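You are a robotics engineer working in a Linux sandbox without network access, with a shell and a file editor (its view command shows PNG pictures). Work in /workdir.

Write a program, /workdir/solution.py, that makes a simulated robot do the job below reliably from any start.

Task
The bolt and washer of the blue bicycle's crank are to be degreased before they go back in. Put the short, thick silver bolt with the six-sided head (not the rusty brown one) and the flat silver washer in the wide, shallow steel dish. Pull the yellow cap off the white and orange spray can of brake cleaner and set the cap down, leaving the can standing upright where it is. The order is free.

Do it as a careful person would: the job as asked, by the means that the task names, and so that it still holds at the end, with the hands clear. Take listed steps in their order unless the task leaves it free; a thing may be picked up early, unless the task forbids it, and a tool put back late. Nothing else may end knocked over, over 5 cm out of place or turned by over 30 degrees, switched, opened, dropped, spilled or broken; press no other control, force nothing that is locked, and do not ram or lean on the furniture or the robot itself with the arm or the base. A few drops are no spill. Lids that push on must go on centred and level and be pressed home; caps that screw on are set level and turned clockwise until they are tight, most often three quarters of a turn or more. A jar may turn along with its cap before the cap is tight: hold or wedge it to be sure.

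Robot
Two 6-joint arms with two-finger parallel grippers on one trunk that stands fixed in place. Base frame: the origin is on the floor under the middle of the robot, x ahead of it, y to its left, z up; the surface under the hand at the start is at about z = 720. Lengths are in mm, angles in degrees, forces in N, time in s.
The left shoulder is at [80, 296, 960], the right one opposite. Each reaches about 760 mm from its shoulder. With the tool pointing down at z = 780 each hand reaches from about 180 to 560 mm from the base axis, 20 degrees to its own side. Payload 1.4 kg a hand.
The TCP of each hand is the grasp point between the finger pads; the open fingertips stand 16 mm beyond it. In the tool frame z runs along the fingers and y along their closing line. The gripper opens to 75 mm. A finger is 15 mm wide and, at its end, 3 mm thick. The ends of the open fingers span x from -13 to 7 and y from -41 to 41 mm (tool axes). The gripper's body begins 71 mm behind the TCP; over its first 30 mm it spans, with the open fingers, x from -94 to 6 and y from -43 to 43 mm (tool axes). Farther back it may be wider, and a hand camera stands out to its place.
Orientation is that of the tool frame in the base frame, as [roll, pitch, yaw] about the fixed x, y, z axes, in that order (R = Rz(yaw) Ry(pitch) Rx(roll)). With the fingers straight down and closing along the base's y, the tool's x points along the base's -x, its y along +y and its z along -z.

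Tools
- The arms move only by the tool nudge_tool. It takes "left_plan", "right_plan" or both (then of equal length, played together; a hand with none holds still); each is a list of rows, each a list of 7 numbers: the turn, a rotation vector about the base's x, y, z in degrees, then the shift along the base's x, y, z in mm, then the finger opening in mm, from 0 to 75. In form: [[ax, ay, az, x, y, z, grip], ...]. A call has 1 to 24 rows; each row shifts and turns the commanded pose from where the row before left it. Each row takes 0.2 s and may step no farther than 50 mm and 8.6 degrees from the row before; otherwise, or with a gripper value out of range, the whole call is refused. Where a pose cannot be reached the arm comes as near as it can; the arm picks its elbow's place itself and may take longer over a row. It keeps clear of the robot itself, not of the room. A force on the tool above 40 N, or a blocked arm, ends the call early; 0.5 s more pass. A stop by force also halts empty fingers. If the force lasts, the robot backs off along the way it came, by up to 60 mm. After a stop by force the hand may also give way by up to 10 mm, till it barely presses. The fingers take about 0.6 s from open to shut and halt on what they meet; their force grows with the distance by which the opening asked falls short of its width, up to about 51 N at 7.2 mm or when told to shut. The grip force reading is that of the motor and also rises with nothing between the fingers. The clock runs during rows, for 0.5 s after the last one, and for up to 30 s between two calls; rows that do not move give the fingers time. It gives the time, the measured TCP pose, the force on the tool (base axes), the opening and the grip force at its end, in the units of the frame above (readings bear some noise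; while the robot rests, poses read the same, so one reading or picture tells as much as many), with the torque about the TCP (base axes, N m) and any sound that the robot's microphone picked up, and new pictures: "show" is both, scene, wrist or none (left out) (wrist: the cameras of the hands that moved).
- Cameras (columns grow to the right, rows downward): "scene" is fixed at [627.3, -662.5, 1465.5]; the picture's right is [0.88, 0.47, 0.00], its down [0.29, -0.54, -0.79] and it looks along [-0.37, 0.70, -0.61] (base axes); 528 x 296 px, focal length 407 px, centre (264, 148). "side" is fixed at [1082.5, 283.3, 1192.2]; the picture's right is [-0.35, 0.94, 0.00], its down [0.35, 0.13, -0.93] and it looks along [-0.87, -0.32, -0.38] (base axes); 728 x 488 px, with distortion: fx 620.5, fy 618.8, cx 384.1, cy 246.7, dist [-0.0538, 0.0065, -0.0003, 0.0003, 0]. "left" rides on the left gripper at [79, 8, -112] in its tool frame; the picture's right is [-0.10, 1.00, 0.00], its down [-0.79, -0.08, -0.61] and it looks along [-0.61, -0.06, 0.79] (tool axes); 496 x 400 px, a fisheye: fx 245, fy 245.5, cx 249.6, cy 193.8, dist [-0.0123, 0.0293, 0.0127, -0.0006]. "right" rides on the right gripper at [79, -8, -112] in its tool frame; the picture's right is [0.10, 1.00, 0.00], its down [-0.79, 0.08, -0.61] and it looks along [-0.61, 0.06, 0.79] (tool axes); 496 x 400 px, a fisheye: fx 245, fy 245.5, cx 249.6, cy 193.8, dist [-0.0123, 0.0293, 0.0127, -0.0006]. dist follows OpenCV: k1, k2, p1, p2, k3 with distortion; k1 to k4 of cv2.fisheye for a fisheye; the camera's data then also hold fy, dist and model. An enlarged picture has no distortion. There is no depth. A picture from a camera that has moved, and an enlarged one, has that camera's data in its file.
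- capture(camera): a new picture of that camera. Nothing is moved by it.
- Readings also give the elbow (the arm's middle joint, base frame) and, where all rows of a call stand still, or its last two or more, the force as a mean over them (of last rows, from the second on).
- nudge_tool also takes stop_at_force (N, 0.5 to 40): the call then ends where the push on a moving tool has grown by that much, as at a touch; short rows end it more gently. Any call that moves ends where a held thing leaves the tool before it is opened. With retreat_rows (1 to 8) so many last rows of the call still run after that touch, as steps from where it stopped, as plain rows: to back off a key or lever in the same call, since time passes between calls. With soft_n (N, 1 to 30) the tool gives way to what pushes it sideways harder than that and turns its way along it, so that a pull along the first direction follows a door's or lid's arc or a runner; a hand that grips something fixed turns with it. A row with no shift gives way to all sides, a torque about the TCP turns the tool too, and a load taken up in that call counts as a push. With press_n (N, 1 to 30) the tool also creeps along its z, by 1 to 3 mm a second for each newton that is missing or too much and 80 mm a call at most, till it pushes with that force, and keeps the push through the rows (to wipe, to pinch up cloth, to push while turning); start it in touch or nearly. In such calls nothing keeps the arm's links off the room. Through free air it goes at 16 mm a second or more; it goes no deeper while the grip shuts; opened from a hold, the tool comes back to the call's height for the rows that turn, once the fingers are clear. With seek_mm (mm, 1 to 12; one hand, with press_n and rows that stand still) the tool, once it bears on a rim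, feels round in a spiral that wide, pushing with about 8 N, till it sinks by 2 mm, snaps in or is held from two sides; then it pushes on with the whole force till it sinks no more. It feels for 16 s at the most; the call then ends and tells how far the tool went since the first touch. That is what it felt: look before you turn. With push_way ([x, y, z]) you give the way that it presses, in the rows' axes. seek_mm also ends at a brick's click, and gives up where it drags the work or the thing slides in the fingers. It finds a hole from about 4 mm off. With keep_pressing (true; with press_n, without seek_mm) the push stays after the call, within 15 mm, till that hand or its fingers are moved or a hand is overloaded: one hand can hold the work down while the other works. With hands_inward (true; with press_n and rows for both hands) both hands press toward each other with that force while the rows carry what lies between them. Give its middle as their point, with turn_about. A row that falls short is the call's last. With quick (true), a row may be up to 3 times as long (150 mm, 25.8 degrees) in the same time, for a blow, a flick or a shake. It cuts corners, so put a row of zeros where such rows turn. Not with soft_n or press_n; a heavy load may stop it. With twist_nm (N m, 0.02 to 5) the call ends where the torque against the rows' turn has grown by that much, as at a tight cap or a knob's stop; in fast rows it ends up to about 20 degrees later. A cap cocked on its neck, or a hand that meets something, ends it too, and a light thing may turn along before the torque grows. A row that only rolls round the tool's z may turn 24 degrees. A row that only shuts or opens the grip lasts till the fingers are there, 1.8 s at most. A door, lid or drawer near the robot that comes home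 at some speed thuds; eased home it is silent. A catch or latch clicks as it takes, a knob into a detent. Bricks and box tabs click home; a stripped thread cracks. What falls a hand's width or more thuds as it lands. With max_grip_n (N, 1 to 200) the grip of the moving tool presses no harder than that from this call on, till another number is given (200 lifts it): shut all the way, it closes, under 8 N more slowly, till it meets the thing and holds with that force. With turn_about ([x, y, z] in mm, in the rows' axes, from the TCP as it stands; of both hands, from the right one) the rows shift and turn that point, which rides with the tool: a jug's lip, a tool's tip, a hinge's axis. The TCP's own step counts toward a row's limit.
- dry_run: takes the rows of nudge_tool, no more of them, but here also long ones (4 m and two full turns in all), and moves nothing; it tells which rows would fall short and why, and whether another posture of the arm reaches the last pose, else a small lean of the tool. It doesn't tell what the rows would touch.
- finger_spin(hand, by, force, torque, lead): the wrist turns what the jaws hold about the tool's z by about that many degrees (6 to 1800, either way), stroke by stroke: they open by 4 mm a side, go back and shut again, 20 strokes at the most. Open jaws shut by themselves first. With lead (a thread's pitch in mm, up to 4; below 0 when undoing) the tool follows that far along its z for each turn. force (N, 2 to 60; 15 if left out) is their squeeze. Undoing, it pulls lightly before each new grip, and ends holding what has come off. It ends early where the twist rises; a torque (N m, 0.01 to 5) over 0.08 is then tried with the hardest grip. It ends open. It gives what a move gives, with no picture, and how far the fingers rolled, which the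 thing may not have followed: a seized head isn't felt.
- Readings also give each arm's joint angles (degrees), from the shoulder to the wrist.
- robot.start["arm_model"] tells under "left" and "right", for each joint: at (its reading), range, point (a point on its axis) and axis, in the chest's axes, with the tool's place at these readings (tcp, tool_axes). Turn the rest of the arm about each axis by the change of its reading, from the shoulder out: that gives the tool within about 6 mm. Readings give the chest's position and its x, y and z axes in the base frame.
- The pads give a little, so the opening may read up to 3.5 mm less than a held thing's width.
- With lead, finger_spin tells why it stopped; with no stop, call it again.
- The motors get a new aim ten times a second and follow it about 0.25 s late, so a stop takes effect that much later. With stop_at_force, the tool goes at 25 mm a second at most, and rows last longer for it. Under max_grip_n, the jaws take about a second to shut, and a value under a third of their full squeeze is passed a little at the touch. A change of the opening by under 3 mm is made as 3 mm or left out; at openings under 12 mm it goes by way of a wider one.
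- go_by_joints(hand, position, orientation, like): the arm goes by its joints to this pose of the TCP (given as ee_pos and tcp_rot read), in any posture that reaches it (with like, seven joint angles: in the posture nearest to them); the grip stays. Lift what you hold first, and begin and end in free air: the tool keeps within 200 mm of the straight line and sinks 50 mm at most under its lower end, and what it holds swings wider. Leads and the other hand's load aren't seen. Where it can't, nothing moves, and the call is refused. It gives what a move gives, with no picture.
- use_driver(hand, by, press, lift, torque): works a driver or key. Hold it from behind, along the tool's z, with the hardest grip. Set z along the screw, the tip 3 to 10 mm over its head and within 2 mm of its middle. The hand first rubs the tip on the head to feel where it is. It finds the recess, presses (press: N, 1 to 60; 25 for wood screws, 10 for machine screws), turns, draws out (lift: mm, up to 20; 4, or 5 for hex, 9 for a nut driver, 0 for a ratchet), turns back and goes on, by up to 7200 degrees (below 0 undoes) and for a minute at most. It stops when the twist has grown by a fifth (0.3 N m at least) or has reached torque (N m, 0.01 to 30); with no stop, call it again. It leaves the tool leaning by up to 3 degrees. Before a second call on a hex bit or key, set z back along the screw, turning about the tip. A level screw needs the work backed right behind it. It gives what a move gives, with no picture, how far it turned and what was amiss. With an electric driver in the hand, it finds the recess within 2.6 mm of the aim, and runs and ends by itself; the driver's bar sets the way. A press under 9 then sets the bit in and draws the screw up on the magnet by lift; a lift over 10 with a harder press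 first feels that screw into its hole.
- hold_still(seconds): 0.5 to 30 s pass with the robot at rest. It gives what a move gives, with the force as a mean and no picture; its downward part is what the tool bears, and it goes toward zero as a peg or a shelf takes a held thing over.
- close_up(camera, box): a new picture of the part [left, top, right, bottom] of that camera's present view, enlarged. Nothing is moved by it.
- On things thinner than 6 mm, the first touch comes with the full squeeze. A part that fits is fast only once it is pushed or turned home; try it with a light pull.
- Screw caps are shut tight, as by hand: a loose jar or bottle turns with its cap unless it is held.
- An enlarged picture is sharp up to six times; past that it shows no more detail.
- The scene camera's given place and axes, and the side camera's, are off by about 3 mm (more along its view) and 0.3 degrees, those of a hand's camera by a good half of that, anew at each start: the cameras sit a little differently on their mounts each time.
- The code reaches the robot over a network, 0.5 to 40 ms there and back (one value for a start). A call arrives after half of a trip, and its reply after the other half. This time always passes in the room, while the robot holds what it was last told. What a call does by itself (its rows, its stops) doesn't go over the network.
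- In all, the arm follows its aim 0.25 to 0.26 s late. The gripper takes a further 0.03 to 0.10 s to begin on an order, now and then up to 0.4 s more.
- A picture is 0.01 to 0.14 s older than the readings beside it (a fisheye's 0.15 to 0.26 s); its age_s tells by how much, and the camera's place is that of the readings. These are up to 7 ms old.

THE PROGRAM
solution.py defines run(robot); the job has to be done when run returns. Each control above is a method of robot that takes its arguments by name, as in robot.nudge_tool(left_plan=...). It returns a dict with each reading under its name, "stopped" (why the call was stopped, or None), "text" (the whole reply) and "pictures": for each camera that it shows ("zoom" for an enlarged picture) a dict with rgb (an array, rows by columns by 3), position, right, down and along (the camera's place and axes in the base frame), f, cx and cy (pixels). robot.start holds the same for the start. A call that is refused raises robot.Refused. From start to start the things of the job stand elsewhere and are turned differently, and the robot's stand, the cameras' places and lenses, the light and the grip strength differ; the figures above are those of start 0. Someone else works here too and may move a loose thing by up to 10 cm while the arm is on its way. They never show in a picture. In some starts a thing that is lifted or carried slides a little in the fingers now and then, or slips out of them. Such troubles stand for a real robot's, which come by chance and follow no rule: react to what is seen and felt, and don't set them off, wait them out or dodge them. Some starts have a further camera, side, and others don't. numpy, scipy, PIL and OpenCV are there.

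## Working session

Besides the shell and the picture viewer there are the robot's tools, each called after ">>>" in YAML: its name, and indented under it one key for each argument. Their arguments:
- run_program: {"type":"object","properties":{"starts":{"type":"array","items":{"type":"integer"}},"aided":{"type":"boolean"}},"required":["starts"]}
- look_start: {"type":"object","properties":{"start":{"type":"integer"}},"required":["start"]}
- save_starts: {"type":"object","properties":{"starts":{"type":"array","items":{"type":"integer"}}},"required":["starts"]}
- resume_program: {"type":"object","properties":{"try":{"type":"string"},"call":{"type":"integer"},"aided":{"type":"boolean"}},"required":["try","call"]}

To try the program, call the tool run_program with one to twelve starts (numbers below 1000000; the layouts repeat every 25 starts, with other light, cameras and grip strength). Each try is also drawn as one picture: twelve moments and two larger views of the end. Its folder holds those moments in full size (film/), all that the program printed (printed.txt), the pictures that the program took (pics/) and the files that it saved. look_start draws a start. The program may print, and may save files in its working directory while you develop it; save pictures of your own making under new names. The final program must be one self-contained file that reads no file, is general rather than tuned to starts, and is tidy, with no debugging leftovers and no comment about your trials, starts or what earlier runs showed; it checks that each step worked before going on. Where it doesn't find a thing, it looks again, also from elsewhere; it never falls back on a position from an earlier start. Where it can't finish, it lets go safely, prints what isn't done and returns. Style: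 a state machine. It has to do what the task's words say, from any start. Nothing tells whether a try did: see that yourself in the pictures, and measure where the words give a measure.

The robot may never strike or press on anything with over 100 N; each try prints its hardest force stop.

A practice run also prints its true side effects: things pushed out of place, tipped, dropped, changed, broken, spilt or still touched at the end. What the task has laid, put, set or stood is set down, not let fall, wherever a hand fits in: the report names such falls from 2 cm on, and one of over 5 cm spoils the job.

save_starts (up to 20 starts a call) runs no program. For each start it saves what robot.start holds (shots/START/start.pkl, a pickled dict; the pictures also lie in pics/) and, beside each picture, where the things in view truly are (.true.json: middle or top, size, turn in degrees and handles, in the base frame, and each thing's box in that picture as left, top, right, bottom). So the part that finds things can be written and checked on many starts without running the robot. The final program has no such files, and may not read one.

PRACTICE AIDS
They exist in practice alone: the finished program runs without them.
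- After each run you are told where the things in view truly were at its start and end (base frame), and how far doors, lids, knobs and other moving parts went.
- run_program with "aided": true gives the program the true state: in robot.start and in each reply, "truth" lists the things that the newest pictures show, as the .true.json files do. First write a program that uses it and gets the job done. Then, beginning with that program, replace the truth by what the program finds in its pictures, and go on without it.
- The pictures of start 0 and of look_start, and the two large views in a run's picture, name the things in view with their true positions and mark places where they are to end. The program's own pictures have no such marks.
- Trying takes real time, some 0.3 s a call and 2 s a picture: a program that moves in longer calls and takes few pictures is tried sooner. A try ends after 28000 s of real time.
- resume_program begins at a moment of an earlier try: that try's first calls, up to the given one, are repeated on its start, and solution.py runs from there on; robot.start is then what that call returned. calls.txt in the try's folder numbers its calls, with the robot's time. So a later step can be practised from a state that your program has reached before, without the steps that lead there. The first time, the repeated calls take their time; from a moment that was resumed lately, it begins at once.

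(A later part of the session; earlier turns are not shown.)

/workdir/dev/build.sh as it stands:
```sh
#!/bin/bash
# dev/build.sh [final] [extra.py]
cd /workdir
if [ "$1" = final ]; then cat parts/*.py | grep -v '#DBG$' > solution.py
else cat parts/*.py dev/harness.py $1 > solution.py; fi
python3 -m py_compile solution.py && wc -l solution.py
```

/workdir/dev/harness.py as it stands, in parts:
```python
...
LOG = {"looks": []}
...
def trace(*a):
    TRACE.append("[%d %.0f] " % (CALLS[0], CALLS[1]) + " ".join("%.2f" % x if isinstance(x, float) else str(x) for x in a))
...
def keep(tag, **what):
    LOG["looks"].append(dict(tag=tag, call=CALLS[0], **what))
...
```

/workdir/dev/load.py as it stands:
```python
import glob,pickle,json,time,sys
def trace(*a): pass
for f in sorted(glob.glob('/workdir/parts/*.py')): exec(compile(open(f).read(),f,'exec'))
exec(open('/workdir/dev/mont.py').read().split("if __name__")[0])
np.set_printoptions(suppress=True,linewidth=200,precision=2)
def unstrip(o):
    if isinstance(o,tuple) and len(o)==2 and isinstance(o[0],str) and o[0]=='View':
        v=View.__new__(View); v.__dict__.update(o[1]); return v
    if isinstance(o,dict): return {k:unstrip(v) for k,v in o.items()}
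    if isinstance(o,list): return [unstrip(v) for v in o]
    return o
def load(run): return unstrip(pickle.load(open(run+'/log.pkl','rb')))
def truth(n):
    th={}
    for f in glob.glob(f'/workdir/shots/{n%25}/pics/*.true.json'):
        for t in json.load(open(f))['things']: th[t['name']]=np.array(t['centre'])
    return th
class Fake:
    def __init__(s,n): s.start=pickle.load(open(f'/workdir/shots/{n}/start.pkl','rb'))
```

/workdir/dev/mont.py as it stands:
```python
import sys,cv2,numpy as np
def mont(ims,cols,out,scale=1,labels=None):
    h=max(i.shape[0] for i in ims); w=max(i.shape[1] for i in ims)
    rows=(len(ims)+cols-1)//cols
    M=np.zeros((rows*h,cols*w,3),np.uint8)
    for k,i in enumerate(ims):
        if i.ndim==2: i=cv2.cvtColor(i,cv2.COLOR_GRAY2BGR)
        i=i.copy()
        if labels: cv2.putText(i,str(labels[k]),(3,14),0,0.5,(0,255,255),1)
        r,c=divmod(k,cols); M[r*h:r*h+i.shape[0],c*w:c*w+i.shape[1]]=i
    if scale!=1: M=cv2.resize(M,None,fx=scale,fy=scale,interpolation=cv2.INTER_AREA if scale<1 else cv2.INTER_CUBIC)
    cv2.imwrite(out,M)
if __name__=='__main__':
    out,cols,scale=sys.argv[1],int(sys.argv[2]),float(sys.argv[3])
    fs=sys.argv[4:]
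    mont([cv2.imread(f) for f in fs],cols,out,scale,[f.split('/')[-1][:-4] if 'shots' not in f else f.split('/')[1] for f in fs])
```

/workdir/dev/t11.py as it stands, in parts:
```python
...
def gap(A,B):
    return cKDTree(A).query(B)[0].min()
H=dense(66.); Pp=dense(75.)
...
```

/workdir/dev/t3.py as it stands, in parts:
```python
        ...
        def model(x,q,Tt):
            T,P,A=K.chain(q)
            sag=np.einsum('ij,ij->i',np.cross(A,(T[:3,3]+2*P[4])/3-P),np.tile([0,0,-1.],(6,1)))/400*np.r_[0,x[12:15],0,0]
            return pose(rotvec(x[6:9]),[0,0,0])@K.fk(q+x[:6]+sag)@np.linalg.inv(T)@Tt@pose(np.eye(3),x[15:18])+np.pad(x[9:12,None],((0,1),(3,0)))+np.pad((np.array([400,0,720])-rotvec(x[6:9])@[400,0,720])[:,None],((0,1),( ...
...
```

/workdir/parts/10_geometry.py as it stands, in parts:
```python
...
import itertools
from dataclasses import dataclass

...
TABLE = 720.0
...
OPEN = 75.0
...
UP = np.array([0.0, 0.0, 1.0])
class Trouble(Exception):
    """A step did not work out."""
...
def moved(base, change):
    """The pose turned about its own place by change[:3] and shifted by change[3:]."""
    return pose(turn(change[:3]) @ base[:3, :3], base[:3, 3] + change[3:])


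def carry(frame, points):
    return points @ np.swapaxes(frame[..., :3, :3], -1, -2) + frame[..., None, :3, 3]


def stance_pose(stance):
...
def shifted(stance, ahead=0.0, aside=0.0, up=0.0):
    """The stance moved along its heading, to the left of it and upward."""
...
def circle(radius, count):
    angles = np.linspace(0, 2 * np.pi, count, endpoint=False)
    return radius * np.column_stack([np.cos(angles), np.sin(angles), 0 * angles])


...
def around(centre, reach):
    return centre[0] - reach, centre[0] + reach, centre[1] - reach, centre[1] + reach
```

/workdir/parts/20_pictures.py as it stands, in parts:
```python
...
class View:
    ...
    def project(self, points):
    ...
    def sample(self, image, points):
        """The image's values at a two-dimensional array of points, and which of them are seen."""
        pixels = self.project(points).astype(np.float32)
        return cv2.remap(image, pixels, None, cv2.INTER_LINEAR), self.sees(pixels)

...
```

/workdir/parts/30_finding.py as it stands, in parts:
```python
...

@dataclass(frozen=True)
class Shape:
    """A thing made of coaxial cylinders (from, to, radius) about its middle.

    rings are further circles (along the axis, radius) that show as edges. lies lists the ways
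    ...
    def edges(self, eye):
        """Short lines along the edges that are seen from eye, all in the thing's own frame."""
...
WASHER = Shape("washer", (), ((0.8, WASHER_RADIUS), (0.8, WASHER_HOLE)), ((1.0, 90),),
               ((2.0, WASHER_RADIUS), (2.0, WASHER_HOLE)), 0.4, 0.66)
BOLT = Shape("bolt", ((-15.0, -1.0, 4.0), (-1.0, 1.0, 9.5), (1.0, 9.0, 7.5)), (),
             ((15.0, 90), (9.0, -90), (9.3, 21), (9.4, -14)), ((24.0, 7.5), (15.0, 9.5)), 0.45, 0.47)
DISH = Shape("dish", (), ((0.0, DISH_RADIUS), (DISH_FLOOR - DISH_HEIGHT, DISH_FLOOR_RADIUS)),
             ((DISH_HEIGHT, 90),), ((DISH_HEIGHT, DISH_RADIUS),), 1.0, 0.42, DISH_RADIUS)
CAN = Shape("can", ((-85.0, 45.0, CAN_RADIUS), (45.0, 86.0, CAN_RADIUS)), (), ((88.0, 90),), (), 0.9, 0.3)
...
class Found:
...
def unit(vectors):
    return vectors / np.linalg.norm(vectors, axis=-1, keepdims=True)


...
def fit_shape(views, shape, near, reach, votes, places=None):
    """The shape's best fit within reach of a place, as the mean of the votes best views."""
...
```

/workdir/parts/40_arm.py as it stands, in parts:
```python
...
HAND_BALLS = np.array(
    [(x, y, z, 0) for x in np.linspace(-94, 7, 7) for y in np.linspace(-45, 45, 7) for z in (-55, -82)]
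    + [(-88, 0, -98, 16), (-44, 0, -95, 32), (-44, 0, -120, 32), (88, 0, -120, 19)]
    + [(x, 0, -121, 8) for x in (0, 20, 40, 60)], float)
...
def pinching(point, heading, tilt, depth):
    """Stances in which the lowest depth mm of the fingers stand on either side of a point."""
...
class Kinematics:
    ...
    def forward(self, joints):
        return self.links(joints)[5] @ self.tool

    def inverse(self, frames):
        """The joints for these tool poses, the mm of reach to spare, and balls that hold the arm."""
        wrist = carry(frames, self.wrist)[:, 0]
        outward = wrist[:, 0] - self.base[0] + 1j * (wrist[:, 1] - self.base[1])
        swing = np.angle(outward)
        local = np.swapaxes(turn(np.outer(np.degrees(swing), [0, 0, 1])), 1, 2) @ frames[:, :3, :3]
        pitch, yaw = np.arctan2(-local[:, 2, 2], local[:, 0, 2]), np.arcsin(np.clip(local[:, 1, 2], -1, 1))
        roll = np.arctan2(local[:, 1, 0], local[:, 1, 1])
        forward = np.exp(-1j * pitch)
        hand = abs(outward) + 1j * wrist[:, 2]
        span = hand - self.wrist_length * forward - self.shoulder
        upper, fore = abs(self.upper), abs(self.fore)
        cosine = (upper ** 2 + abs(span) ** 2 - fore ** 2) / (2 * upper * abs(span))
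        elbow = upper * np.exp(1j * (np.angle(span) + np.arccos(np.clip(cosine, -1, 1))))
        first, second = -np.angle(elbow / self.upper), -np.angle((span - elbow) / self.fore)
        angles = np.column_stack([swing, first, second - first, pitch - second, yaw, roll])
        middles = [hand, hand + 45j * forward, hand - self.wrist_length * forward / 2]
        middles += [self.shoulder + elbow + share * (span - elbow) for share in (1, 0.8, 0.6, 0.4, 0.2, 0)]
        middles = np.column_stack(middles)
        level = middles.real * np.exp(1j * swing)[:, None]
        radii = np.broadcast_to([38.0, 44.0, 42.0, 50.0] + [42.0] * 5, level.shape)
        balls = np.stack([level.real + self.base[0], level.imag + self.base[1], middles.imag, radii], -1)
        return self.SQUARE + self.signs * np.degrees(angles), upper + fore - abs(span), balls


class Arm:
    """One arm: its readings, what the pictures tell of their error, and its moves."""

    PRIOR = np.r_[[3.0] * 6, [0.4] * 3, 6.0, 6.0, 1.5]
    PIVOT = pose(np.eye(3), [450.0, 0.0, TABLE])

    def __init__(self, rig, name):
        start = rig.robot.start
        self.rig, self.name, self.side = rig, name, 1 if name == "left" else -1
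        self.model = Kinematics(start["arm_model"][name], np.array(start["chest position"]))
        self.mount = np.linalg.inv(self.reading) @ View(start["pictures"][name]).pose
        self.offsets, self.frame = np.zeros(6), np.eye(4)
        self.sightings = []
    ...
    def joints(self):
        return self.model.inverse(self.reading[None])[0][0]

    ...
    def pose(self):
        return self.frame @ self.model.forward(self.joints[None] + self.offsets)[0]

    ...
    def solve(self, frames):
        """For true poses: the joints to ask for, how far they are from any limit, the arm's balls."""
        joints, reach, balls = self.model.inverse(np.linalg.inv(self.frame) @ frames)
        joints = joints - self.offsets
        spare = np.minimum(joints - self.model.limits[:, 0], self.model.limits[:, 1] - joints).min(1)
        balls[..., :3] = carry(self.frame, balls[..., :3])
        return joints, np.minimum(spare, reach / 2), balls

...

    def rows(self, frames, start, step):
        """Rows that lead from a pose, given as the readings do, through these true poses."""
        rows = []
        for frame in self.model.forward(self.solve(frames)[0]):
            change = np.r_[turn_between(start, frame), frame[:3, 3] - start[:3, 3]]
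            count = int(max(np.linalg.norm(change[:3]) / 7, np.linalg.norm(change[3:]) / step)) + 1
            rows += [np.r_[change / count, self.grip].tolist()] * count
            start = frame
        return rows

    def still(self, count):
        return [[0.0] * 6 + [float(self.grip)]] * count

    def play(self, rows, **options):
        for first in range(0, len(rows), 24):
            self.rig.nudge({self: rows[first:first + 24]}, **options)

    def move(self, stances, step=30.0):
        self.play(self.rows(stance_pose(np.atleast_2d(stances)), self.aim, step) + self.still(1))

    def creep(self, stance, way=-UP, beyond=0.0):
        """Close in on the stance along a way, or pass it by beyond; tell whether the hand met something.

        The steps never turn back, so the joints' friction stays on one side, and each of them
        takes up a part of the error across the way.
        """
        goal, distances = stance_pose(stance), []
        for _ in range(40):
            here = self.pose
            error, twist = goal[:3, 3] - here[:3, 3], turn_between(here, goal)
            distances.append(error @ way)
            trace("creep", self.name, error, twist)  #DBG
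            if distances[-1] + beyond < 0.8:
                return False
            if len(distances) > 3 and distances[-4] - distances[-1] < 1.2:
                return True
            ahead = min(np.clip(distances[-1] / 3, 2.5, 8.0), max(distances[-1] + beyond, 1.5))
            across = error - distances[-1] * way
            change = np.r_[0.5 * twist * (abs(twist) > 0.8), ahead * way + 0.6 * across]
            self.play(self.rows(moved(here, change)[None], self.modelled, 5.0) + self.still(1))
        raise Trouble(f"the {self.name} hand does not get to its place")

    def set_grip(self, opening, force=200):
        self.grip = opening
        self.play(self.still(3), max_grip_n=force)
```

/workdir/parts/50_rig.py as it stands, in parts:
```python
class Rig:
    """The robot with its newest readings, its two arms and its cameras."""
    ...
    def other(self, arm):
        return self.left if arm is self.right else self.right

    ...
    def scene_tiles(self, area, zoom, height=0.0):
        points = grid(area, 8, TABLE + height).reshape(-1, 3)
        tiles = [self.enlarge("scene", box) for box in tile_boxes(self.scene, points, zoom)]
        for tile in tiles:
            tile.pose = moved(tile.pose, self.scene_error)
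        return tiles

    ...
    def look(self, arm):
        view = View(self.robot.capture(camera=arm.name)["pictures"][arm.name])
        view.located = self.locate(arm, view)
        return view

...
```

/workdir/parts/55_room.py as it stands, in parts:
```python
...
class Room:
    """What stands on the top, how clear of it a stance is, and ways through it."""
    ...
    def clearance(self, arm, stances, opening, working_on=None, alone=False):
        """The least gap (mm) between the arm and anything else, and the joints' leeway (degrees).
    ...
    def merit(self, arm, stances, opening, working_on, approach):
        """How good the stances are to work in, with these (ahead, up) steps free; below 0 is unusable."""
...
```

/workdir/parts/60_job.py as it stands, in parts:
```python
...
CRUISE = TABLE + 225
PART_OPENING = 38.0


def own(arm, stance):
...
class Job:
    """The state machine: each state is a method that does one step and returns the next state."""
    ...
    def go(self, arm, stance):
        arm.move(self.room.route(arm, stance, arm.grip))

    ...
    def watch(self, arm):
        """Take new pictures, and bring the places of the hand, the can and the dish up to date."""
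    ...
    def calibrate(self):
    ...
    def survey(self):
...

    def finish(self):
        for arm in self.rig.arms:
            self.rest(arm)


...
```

View /workdir/v/a.png

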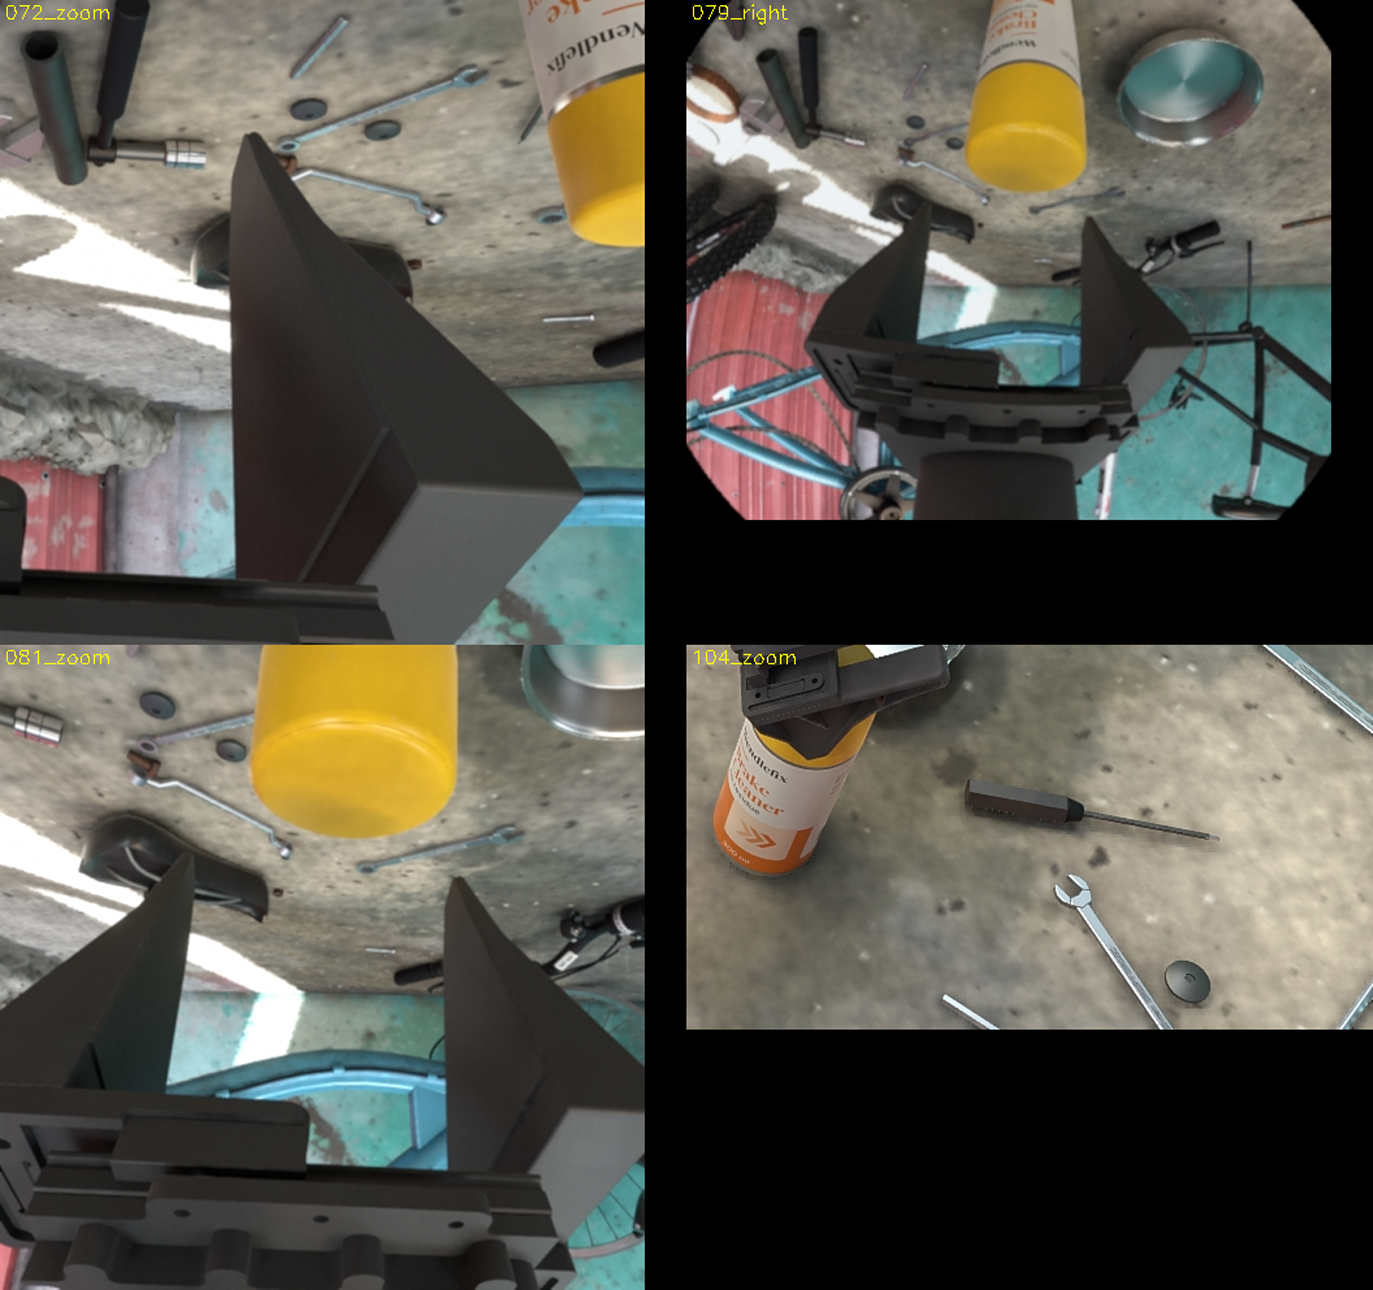

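```bash
cd /workdir; cat > dev/t12.py <<'E'
exec(open('dev/t11.py').read().split("for ht,hz")[0])
for ht,cam,back in ((70,12,8),(74,12,4),(74,12,8),(78,12,4),(78,12,8),(82,12,4),(82,12,8)):
  s=shifted((0,0,0,0,ht),ahead=-back); b=carry(stance_pose(s),HAND_BALLS[:,:3]); s[2]=TABLE+cam-(b[:,2]-HAND_BALLS[:,3]).min()
  A=carry(stance_pose(s),H[:,:3]); palm=A[H[:,2]<-54]; r=np.hypot(palm[:,0],palm[:,1])-33
  print('holder',ht,s[:3].round(),'palm gap to cap %.1f, to lifted cap %.1f'%(r[palm[:,2]<896].min(),r.min()))
  for pt in (10,35,60,80):
    row=[]
    for dh in (180,160,150,140,130,120,100,90,80):
        p=pinching(np.array([0,0,868.]),np.array([dh]),np.array([pt]),16.)[0]
        row.append(gap(A,carry(stance_pose(p),Pp[:,:3])))
    print('  puller tilt',pt,np.round(row),p.round()[:3])
E
python3 dev/t12.py
```

```text
holder 70 [ -8.   0. 793.] palm gap to cap -3.7, to lifted cap -5.5
  puller tilt 10 [5. 1. 1. 1. 1. 2. 1. 1. 1.] [ -1.  -3. 885.]
  puller tilt 35 [14.  2.  1.  1.  0.  1.  1.  1.  1.] [ -1.  -5. 885.]
  puller tilt 60 [17.  5.  2.  1.  1.  1.  1.  1.  1.] [ -1.  -6. 882.]
  puller tilt 80 [17.  4.  2.  1.  1.  1.  1.  1.  1.] [ -1.  -7. 877.]
holder 74 [ -4.   0. 803.] palm gap to cap 2.1, to lifted cap -2.0
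  puller tilt 10 [4. 2. 1. 0. 1. 1. 0. 0. 1.] [ -1.  -3. 885.]
  puller tilt 35 [17.  4.  0.  1.  1.  1.  1.  1.  1.] [ -1.  -5. 885.]
  puller tilt 60 [17.  5.  2.  1.  0.  1.  1.  1.  1.] [ -1.  -6. 882.]
  puller tilt 80 [16.  4.  2.  1.  1.  0.  0.  1.  1.] [ -1.  -7. 877.]
holder 74 [ -8.   0. 803.] palm gap to cap 6.1, to lifted cap 2.0
  puller tilt 10 [6. 2. 1. 1. 1. 1. 1. 1. 1.] [ -1.  -3. 885.]
  puller tilt 35 [20.  7.  2.  1.  1.  1.  1.  0.  1.] [ -1.  -5. 885.]
  puller tilt 60 [20.  8.  3.  3.  0.  1.  1.  0.  1.] [ -1.  -6. 882.]
  puller tilt 80 [20.  7.  3.  2.  1.  1.  0.  1.  0.] [ -1.  -7. 877.]
holder 78 [ -4.   0. 812.] palm gap to cap 9.5, to lifted cap 5.3
  puller tilt 10 [5. 1. 1. 1. 1. 0. 1. 1. 0.] [ -1.  -3. 885.]
  puller tilt 35 [18.  7.  2.  1.  1.  1.  1.  0.  1.] [ -1.  -5. 885.]
  puller tilt 60 [19.  7.  1.  2.  1.  1.  1.  0.  1.] [ -1.  -6. 882.]
  puller tilt 80 [16.  5.  2.  1.  0.  1.  1.  1.  0.] [ -1.  -7. 877.]
holder 78 [ -8.   0. 812.] palm gap to cap 13.5, to lifted cap 9.3
  puller tilt 10 [8. 1. 1. 1. 1. 1. 1. 1. 0.] [ -1.  -3. 885.]
  puller tilt 35 [22. 10.  5.  2.  1.  1.  1.  1.  1.] [ -1.  -5. 885.]
  puller tilt 60 [22. 10.  5.  3.  3.  1.  1.  1.  0.] [ -1.  -6. 882.]
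  puller tilt 80 [19.  7.  3.  2.  3.  1.  1.  1.  0.] [ -1.  -7. 877.]
holder 82 [ -4.   0. 821.] palm gap to cap 16.6, to lifted cap 12.4
  puller tilt 10 [5. 1. 1. 1. 0. 1. 1. 0. 1.] [ -1.  -3. 885.]
  puller tilt 35 [17.  6.  2.  1.  1.  1.  1.  1.  0.] [ -1.  -5. 885.]
  puller tilt 60 [16.  6.  1.  2.  2.  1.  1.  1.  1.] [ -1.  -6. 882.]
  puller tilt 80 [13.  3.  2.  1.  2.  2.  0.  1.  1.] [ -1.  -7. 877.]
holder 82 [ -8.   0. 821.] palm gap to cap 20.6, to lifted cap 16.4
  puller tilt 10 [7. 2. 1. 1. 1. 1. 1. 1. 1.] [ -1.  -3. 885.]
  puller tilt 35 [20.  9.  5.  2.  2.  1.  0.  1.  1.] [ -1.  -5. 885.]
  puller tilt 60 [19.  9.  3.  3.  3.  2.  1.  1.  1.] [ -1.  -6. 882.]
  puller tilt 80 [16.  6.  3.  3.  2.  1.  1.  1.  1.] [ -1.  -7. 877.]
```

```bash
cd /workdir; cat > dev/t13.py <<'E'
exec(open('dev/load.py').read())
for n in range(25):
    rig=Rig(Fake(n)); th=truth(n); room=Room(rig); c=th['brake cleaner can']
    room.things['can']=Found(c,UP,1); room.things['dish']=Found(th['parts dish'],UP,1)
    out=[]
    for holder in rig.arms:
        puller=rig.other(holder); H=np.arange(20,141,2.)
        S=shifted(np.column_stack([np.tile([c[0],c[1],814],(len(H),1)),-holder.side*H,0*H+78]),ahead=-7)
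        g,l=np.min([room.clearance(holder,shifted(S,ahead=a),75.,'can',True) for a in (0,-30,-60)],0); ok=(g>2)&(l>3)
        txt='%s hold %s'%(holder.name[0],(int(H[ok].min()),int(H[ok].max())) if ok.any() else None)
        for t in (10,25,40,55,70,85):
            S=pinching(np.r_[c[:2],866.],-puller.side*H,0*H+t,16.)
            g,l=np.min([room.clearance(puller,shifted(S,up=a),75.,'can',True) for a in (0,50)],0); ok=(g>2)&(l>3)
            txt+=' %s'%(int(H[ok].max()) if ok.any() else '-')
        out.append(txt.ljust(48))
    print('%2d'%n,c[:2],*out)
E
python3 dev/t13.py
```

```text
 0 [448. 107.] l hold (54, 64) - - 98 110 114 118               r hold (20, 114) 140 122 114 110 104 94         
 1 [489. -81.] l hold (20, 108) 74 106 106 106 102 98           r hold (46, 94) - - 88 102 108 112              
 2 [ 416. -100.] l hold (20, 118) 140 132 120 114 106 96          r hold (60, 92) - 86 112 118 120 120            
 3 [486.  63.] l hold (64, 82) - - 94 106 110 112               r hold (20, 108) - 106 108 108 104 100          
 4 [523.  36.] l hold (20, 80) - - 84 98 104 106                r hold (20, 102) - 70 94 100 102 100            
 5 [674. -36.] l hold (20, 72) - - - 48 70 82                   r hold (20, 78) - - - - 64 76                   
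 6 [477. -28.] l hold (20, 108) - 104 110 110 108 104           r hold (48, 102) - 82 104 110 112 110           
 7 [666. -16.] l hold (20, 78) - - - 50 72 82                   r hold (20, 80) - - - 38 70 80                  
 8 [451.  -9.] l hold (20, 84) - 112 116 114 112 108            r hold (56, 104) - 110 114 116 114 110          
 9 [419. -14.] l hold (20, 108) 134 126 122 120 114 108         r hold (62, 104) 102 122 122 120 118 112        
10 [ 479. -102.] l hold (20, 110) 114 110 108 106 102 96          r hold (48, 92) - - 88 104 110 114              
11 [557. -55.] l hold (20, 100) - - 82 92 96 98                 r hold (20, 94) - - 58 86 96 104                
12 [614.  28.] l hold (20, 90) - - - 68 84 94                   r hold (20, 92) - - 40 74 86 94                 
13 [592. -17.] l hold (20, 94) - - 58 80 90 98                  r hold (20, 92) - - 40 78 90 98                 
14 [487. -12.] l hold (20, 106) - 92 106 108 108 106            r hold (20, 104) - 80 102 108 110 108           
15 [ 502. -123.] l hold (20, 108) 86 102 102 100 98 92            r hold (42, 88) - - 64 94 104 112               
16 [512.  63.] l hold (82, 96) - - 82 98 104 108                r hold (20, 104) - 90 102 104 102 98            
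17 [531.  94.] l hold (30, 92) - - 58 90 100 108                r hold (20, 104) - 82 96 98 98 94               
18 [535.  37.] l hold (20, 98) - - 78 94 100 106                r hold (20, 102) - 56 90 98 100 100             
19 [459. -43.] l hold (20, 92) 100 114 114 112 108 104          r hold (54, 100) - 88 108 114 114 112           
20 [546.  83.] l hold (20, 46) - - 50 86 98 106                 r hold (20, 102) - 64 90 96 96 96               
21 [488. -57.] l hold (20, 108) - 104 108 108 104 100           r hold (46, 98) - - 94 104 110 110              
22 [484. -73.] l hold (20, 108) 78 108 108 106 104 98           r hold (48, 96) - - 92 104 110 112              
23 [447. -82.] l hold (20, 114) 140 122 116 112 106 98          r hold (56, 94) - 70 106 114 116 116            
24 [409. -80.] l hold (20, 116) 140 134 122 116 110 100         r hold (62, 94) - 104 120 122 122 118           
```

```bash
cd /workdir; python3 - <<'E'
p='/workdir/parts/40_arm.py'; s=open(p).read()
s=s.replace('''    def inverse(self, frames):''','''    def levers(self, joints):
        """The TCP's motion (m) for each radian of each joint."""
        links = self.links(joints[None])[:, 0]
        pivots = carry(links, self.pivots[:, None])[:, 0]
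        axes = np.einsum("nij,nj->ni", links[:, :3, :3], self.axes)
        return np.cross(axes, (links[5] @ self.tool)[:3, 3] - pivots) / 1000

    def inverse(self, frames):''')
s=s.replace('''    PIVOT = pose(''','''    STIFFNESS = np.array([80.0, 80.0, 80.0, 10.0, 10.0, 10.0])
    PIVOT = pose(''')
s=s.replace('''    def rows(self, frames, start, step):
        """Rows that lead from a pose, given as the readings do, through these true poses."""
        rows = []
        for frame in self.model.forward(self.solve(frames)[0]):
''','''    def rows(self, start, joints, step):
        """Rows that lead from a pose, given as the readings do, through these postures."""
        rows = []
        for frame in self.model.forward(joints):
''')
s=s.replace("self.rows(stance_pose(np.atleast_2d(stances)), self.aim, step)","self.rows(self.aim, self.solve(stance_pose(np.atleast_2d(stances)))[0], step)")
s=s.replace("self.rows(moved(here, change)[None], self.modelled, 5.0)","self.rows(self.modelled, self.solve(moved(here, change)[None])[0], 5.0)")
s=s.replace('''    def set_grip(self''','''    def strain(self, joints, force):
        """Push with a force from this posture, by asking each soft joint as far beyond it as that takes."""
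        asked = joints + np.degrees(self.model.levers(joints) @ force / self.STIFFNESS)
        asked = np.clip(asked, self.model.limits[:, 0] + 1, self.model.limits[:, 1] - 1)
        self.play(self.rows(self.aim, asked[None], 10.0) + self.still(1))

    def set_grip(self''')
open(p,'w').write(s)
p='/workdir/parts/60_job.py'; s=open(p).read()
s=s.replace('''    def finish(self):''','''    # ------------------------------------------------------------------ states: the cap

    def plan_cap(self):
        """Choose which hand holds the can and which pulls the cap; they must face each other."""
        can, options = self.things["can"].place, []
        angles = np.arange(40.0, 141.0, 4.0)
        for holder in self.rig.arms:
            puller = self.rig.other(holder)
            holds = np.array([(*can[:2], TABLE + HOLD_HEIGHT, -holder.side * angle, HOLD_TILT) for angle in angles])
            holds = shifted(holds, ahead=-HOLD_BACK)
            hold_merits = self.room.merit(holder, holds, OPEN, "can", [(-35, 0), (-65, 0)])
            angle, tilt = (values.ravel() for values in np.meshgrid(angles, np.arange(35.0, 86.0, 5.0)))
            pulls = pinching(np.r_[can[:2], TABLE + PULL_HEIGHT], -puller.side * angle, tilt, 16.0)
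            pull_merits = self.room.merit(puller, pulls, OPEN, "can", [(-35, 0), (-65, 0), (0, 50)])
            pull_merits -= 0.3 * abs(tilt - 50)
            skew = abs(angles[:, None] + angle - 180)
            merits = np.where(skew <= 40, hold_merits[:, None] + pull_merits - 0.08 * skew ** 2, -np.inf)
            hold, pull = np.unravel_index(merits.argmax(), merits.shape)
            options.append((merits.max(), holder, holds[hold], pulls[pull]))
            trace("option", holder.name, float(merits.max()), holds[hold], pulls[pull])  #DBG
        merit, self.holder, self.hold, self.stance = max(options, key=lambda option: option[0])
        if merit < 0:
            raise Trouble("the hands cannot get at the can from two sides")
        self.arm = self.rig.other(self.holder)
        return self.hold_can

    def aim_at_can(self, arm, stance):
        """The stance, shifted by as much as the can appears displaced to the hand's camera."""
        place = self.things["can"].place
        view = self.rig.look(arm)
        found = fit_shape([view], NEAR_CAN, place, 20, 1)
        trace("aim", arm.name, view.located, found, found.place - place)  #DBG
        keep("aim", views=[view], found=found, arm=arm.name, pose=arm.pose, mount=arm.mount)  #DBG
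        if found.fit < NEAR_CAN.least_fit:
            raise Trouble("the can is not where it was")
        return stance + np.r_[found.place - place, 0, 0]

    def slide_around_can(self, arm, stance):
        way = shifted([0, 0, 0, *stance[3:]], ahead=1)[:3]
        self.go(arm, shifted(stance, ahead=-65))
        arm.creep(shifted(self.aim_at_can(arm, stance), ahead=-38), way)
        arm.creep(self.aim_at_can(arm, stance), way)

    def hold_can(self):
        holder = self.holder
        for arm, stance in ((holder, self.hold), (self.arm, self.stance)):
            arm.set_grip(OPEN)
            self.go(arm, np.r_[shifted(stance, ahead=-70)[:2], CRUISE, stance[3], 50])
            self.watch(arm)
        self.slide_around_can(holder, self.hold)
        holder.set_grip(0.0)
        return self.grip_cap

    def finish(self):''')
s=s.replace('''PART_OPENING = 38.0
''','''PART_OPENING = 38.0
HOLD_HEIGHT, HOLD_TILT, HOLD_BACK, PULL_HEIGHT = 100.0, 78.0, 7.0, 146.0
''')
open(p,'w').write(s)
p='/workdir/parts/30_finding.py'; s=open(p).read()
s=s.replace('''

@dataclass
class Found''','''NEAR_CAN = replace(CAN, lies=tuple((height, 90) for height in np.arange(76.0, 101.0, 2.0)), grain=0.7)


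@dataclass
class Found''')
open(p,'w').write(s)
p='/workdir/parts/10_geometry.py'; s=open(p).read()
s=s.replace("import dataclass","import dataclass, replace")
open(p,'w').write(s)
E
cat > dev/e6.py <<'E'

def MAIN(robot):
    job=Job(robot); job.calibrate(); job.survey(); rig=job.rig; room=job.room
    job.plan_cap(); job.hold_can(); H,P=job.holder,job.arm
    s=job.stance; way = shifted([0, 0, 0, *s[3:]], ahead=1)[:3]
    job.slide_around_can(P,s)
    rig.scene_tiles(around(job.things['can'].place,10),3,130)
    P.set_grip(0.)
    q={a:a.joints for a in (H,P)}; s0={a:a.stance for a in (H,P)}; LOG['k']=[]
    def rep(k):
        st=rig.state
        tr=robot.capture(camera='scene')['truth']
        print(k,*[x for a in(H,P) for x in((a.stance-s0[a]).round(1),np.array(st[a.name+'_ft_force']),a.width)],[(t['centre'],t.get('tilt')) for t in tr if t['name'] in('lid','brake cleaner can')])
        for a in (H,P): LOG['k'].append((a.name,a.joints,a.model.inverse(a.aim[None])[0][0],st[a.name+'_ft_force'],st[a.name+'_moment']))
    rep(0)
    for f in (4,8,12,16): H.strain(q[H],-f*UP); rep(-f)
    for f in range(2,31,2):
        P.strain(q[P],f*UP); rep(f)
        if P.stance[2]-s0[P][2]>25: break
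    rig.scene_tiles(around(job.things['can'].place,10),3,130)
    H.strain(q[H],0*UP); rep(0)
    H.set_grip(75.); rep(0)
E
dev/build.sh dev/e6.py
```

```text
1350 solution.py
```

>>> run_program:
  starts: [14]
  aided: true

```text
start 14: the program ran to its end; ended at 75 s after 98 calls; force stops 0; side effects: lubricant can is still touched; lubricant can/cap is still touched; picture: runs/012_start14/film.png
truly, at the start (base frame, mm): crank bolt middle [406.0, -145.0, 732.0], turned 89.0 degrees; parts dish middle [333.0, 293.0, 741.0], turned -57.0 degrees; 22 mm washer middle [298.0, 117.0, 721.0], turned 121.0 degrees; brake cleaner can middle [487.0, -12.0, 801.0], turned 77.0 degrees; open tin middle [280.0, -490.0, 757.0], turned -90.0 degrees; lid middle [487.0, -12.0, 873.0], turned 77.0 degrees; pedal middle [363.0, -641.0, 730.0], turned -10.0 degrees; pedal platform middle [360.0, -654.0, 730.0], turned to 0.0 degrees (shut 0.0, open 360.0); screwdriver middle [658.0, 210.0, 728.0], turned -152.0 degrees; 13 mm spanner middle [591.0, -290.0, 723.0], turned -177.0 degrees
truly, at the end (base frame, mm): crank bolt middle [406.0, -145.0, 732.0], turned 89.0 degrees; parts dish middle [333.0, 293.0, 741.0], turned -57.0 degrees; 22 mm washer middle [298.0, 117.0, 721.0], turned 121.0 degrees; brake cleaner can middle [487.0, -12.0, 801.0], turned 77.0 degrees; lid middle [487.0, -12.0, 873.0], turned 77.0 degrees; pliers handle middle [627.0, -164.0, 725.0], turned to 0.0 degrees (shut 0.0, open 28.0); steel pin middle [679.0, 51.0, 723.0], turned -177.0 degrees; black pliers middle [625.0, -175.0, 725.0], turned 10.0 degrees; pliers handle middle [618.0, -220.0, 726.0], turned to 0.0 degrees (shut 0.0, open 28.0); screwdriver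 middle [658.0, 210.0, 728.0], turned -152.0 degrees; red pliers middle [623.0, -242.0, 726.0], turned 2.0 degrees; crank dust cap middle [742.0, 84.0, 724.0], turned -90.0 degrees; socket wrench middle [753.0, -22.0, 730.0], turned -168.0 degrees; 10 mm spanner middle [730.0, 128.0, 723.0], turned 152.0 degrees; 13 mm spanner middle [591.0, -290.0, 723.0], turned -177.0 degrees; crank dust cap middle [750.0, 150.0, 724.0], turned -90.0 degrees
truly, parts that move: pedal platform turns from 0 (shut) to 360 (open) degrees: 0 at the start, 0 to 0 on the way, 0 at the end; pliers handle turns from 0 (shut) to 28 (open) degrees: 0 at the start, 0 to 0 on the way, 0 at the end; pliers handle turns from 0 (shut) to 28 (open) degrees: 0 at the start, 0 to 0 on the way, 0 at the end; pliers handle turns from 0 (shut) to 28 (open) degrees: 0 at the start, 0 to 0 on the way, 0 at the end
Traceback (most recent call last):
  File "solution.py", line 1322, in run
    MAIN(Spy(robot))
    ~~~~^^^^^^^^^^^^
  File "solution.py", line 1332, in MAIN
    job.plan_cap(); job.hold_can(); H,P=job.holder,job.arm
                    ~~~~~~~~~~~~^^
  File "solution.py", line 1274, in hold_can
    return self.grip_cap
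           ^^^^^^^^^^^^^
AttributeError: 'Job' object has no attribute 'grip_cap'

calls 98, robot time 75, real 100, cpu 24
```

```bash
cd /workdir; sed -n '/option/,$p' runs/012*/trace.txt | grep -v "nudge [a-z]* [23] .*g 0" | cut -c1-200 | head -70
```

```text
[70 42] option left 293.99 [486.58  -2.01 820.   -80.    78.  ] [488.84 -14.81 881.26 100.    50.  ]
[70 42] option right 293.94 [486.58 -15.79 820.    80.    78.  ] [ 488.84   -2.99  881.26 -100.     50.  ]
[71 43] route left 18 0 [[290.0, 400.0, 983.0, -0.0, 5.0], [474.0, 67.0, 945.0, -80.0, 50.0]]
[72 48]    nudge left 19 [476.   61.7 947.3] F [-5.   1.7 -0.9] w 74.90 g 0.20 
[73 48] locate left True [477.88  70.81 944.29] [ 3.06  2.6  -0.48] [-0.07 -0.35  0.51]
[74 48] track can <[486.6  -9.2 808. ] fit 0.68> 2
[74 48] track dish <[333. 302. 762.] fit 0.37> 2
[74 48] search dish <[332. 302. 762.] fit 0.36> 2 1
[75 49] route right 18 0 [[288.0, -399.0, 981.0, 0.0, 5.0], [501.0, -84.0, 945.0, 100.0, 50.0]]
[76 54]    nudge right 20 [507.4 -86.3 949.7] F [-2.9  0.1  0.4] w 74.90 g 0.00 
[77 54] locate right True [504.85 -90.49 946.54] [ 1.39 -2.97 -2.1 ] [-0.19  0.06 -0.34]
[78 54] track can <[488.1 -10.4 808. ] fit 0.63> 2
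[78 54] track dish <[332. 302. 762.] fit 0.37> 2
[78 54] search dish <[332. 302. 762.] fit 0.36> 2 1
[78 54] route left 18 0 [[478.0, 71.0, 944.0, -79.0, 50.0], [475.0, 62.0, 820.0, -80.0, 78.0]]
[79 56]    nudge left 7 [476.5  49.4 828.3] F [ 0.1 -0.2  1.3] w 74.90 g 0.10 
[80 56] locate left True [479.13  55.86 824.86] [ 0.19 -3.32  0.81] [-0.01  0.16 -0.46]
[80 56] aim left True <[489.8 -28.3 808. ] fit 0.69> [  1.7 -17.9   0. ]
[80 56] creep left [  2.55 -38.34  -4.86] [-0.41  0.34  0.29]
[81 58] creep left [  3.71 -34.58  -2.73] [0.15 0.73 0.32]
[82 59] creep left [  7.14 -26.76   1.04] [0.05 0.07 0.55]
[83 60] creep left [  5.06 -19.6    1.14] [-0.08  0.02  0.56]
[84 61] creep left [  2.36 -12.22  -1.43] [-0.03  0.32  0.49]
[85 62] creep left [ 1.57 -8.24  0.62] [-0.04  0.16  0.47]
[86 63] creep left [ 1.47 -5.96  0.25] [-0.05  0.1   0.47]
[87 64] creep left [ 1.59 -3.18  0.57] [-0.15  0.05  0.57]
[88 65] creep left [-1.43 -0.47 -0.68] [0.14 0.04 0.56]
[89 65] locate left True [484.75  20.79 820.1 ] [ 1.64  2.8  -0.59] [ 0.11 -0.01  0.28]
[89 65] aim left True <[489.1 -21.3 810. ] fit 0.55> [  1.  -10.9   2. ]
[89 65] creep left [  2.83 -33.7    1.9 ] [0.03 0.05 0.28]
[90 66] creep left [  4.9  -26.35   1.9 ] [-0.06 -0.37  0.44]
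[91 68] creep left [  2.64 -18.89  -0.36] [ 0.07 -0.01  0.47]
[92 69] creep left [  2.59 -11.52  -0.94] [-0.06 -0.05  0.37]
[93 70] creep left [ 0.87 -7.56  0.02] [-0.08 -0.01  0.38]
[94 70] creep left [ 0.86 -5.57  0.35] [0.01 0.   0.48]
[95 72] creep left [ 0.94 -3.48 -0.41] [0.   0.02 0.48]
[96 72] creep left [-0.27 -1.    1.22] [-0.01  0.03  0.48]
[97 73] creep left [-0.89  0.6  -0.03] [0.07 0.19 0.4 ]
[98 75]    nudge left 3 [484.3 -23.6 827.4] F [-2.2  1.9  2.2] w 64.60 g 56.80 
```

```bash
cd /workdir; cat > dev/show.py <<'E'
# usage: show.py run tag [tag..]  -> v/show.png : logged views with the found outline
exec(open('dev/load.py').read())
SH={'washer':WASHER,'bolt':BOLT,'can':CAN,'dish':DISH}
def draw(im,v,shape,f,col):
    R=Rotation.align_vectors([f['axis']],[UP])[0].as_matrix()
    L=shape.edges((v.place-f['place'])@R)@R.T+f['place']
    for p in v.project(L.mean(1))[::2]:
        if abs(p).max()<3000: cv2.circle(im,p.round().astype(int).tolist(),0,col,-1)
if __name__=='__main__':
    ims=[]
    for run in sys.argv[1].split(','):
      D=load(run)
      for l in D['looks']:
        if l['tag'] in sys.argv[2:]:
            for v in l['views']:
                im=v.rgb[...,::-1].copy()
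                if l.get('found'): draw(im,v,globals().get(l.get('name','can').upper()),l['found'],(0,255,0))
                for k,f in l.get('things',{}).items(): draw(im,v,globals()[k.upper()],f,(0,255,0))
                cv2.putText(im,'%s %d'%(l['tag'],l['call']),(4,14),0,.5,(0,255,255)); ims.append(im)
    mont(ims,min(len(ims),3 if len(ims)<10 else 4),'v/show.png')
E
python3 dev/show.py runs/012_start14 aim watch
```

```text
(no output)
```

View /workdir/v/show.png

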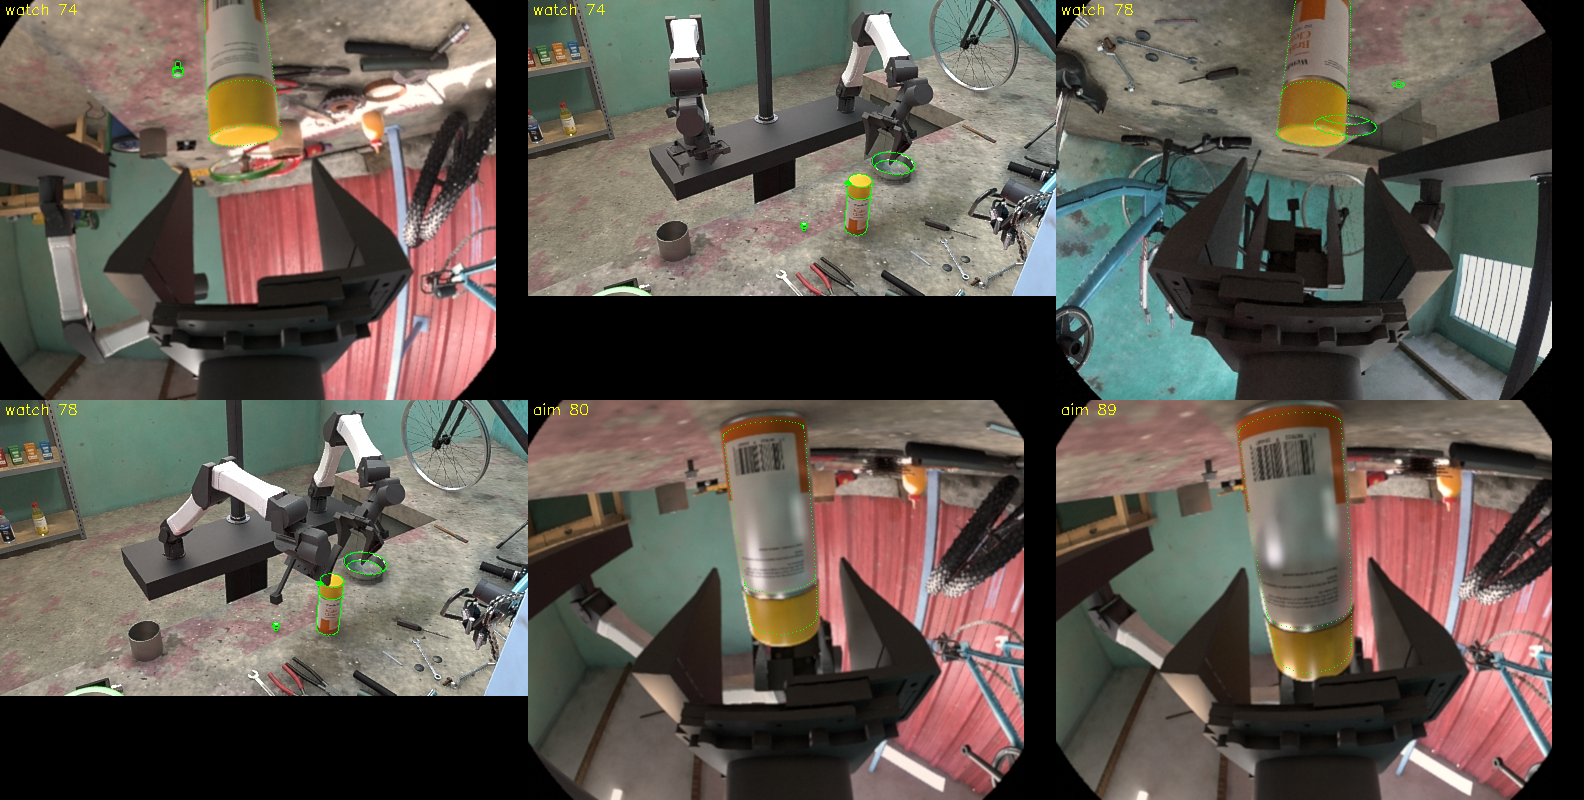

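```bash
cd /workdir; cat > dev/t14.py <<'E'
exec(open('dev/load.py').read())
D=load('runs/012_start14'); c=np.array([487.3,-9.8,720.]); ims=[]
for l in D['looks']:
    v=l['views'][0]; d=unit((v.place-c)*[1,1,0]); s=np.cross(UP,d)
    z=np.arange(190,-12,-.25)[:,None,None]
    a=np.linspace(-1.3,1.3,200)[None,:,None]
    im=v.sample(v.rgb,c+z*UP+33*(np.cos(a)*d+np.sin(a)*s))[0]
    dist=np.linalg.norm((v.place-c)[:2]); 
    u=np.arange(-42,42,.25)[None,:,None]; im2=v.sample(v.rgb,c+z*UP+u*s*np.sqrt(1-(33/dist)**2)+d*33**2/dist)[0]
    im=np.hstack([im,im2])[...,::-1].copy()
    for h in (0,10,120,130,140,170,176): cv2.putText(im,'-%d'%h,(190,int((190-h)*4)+4),0,.4,(0,255,0))
    for u in(-33,33): im[::6,200+int((42+u)*4)]=(0,255,0)
    ims.append(im)
mont(ims,4,'v/a.png')
E
python3 dev/t14.py
```

```text
(no output)
```

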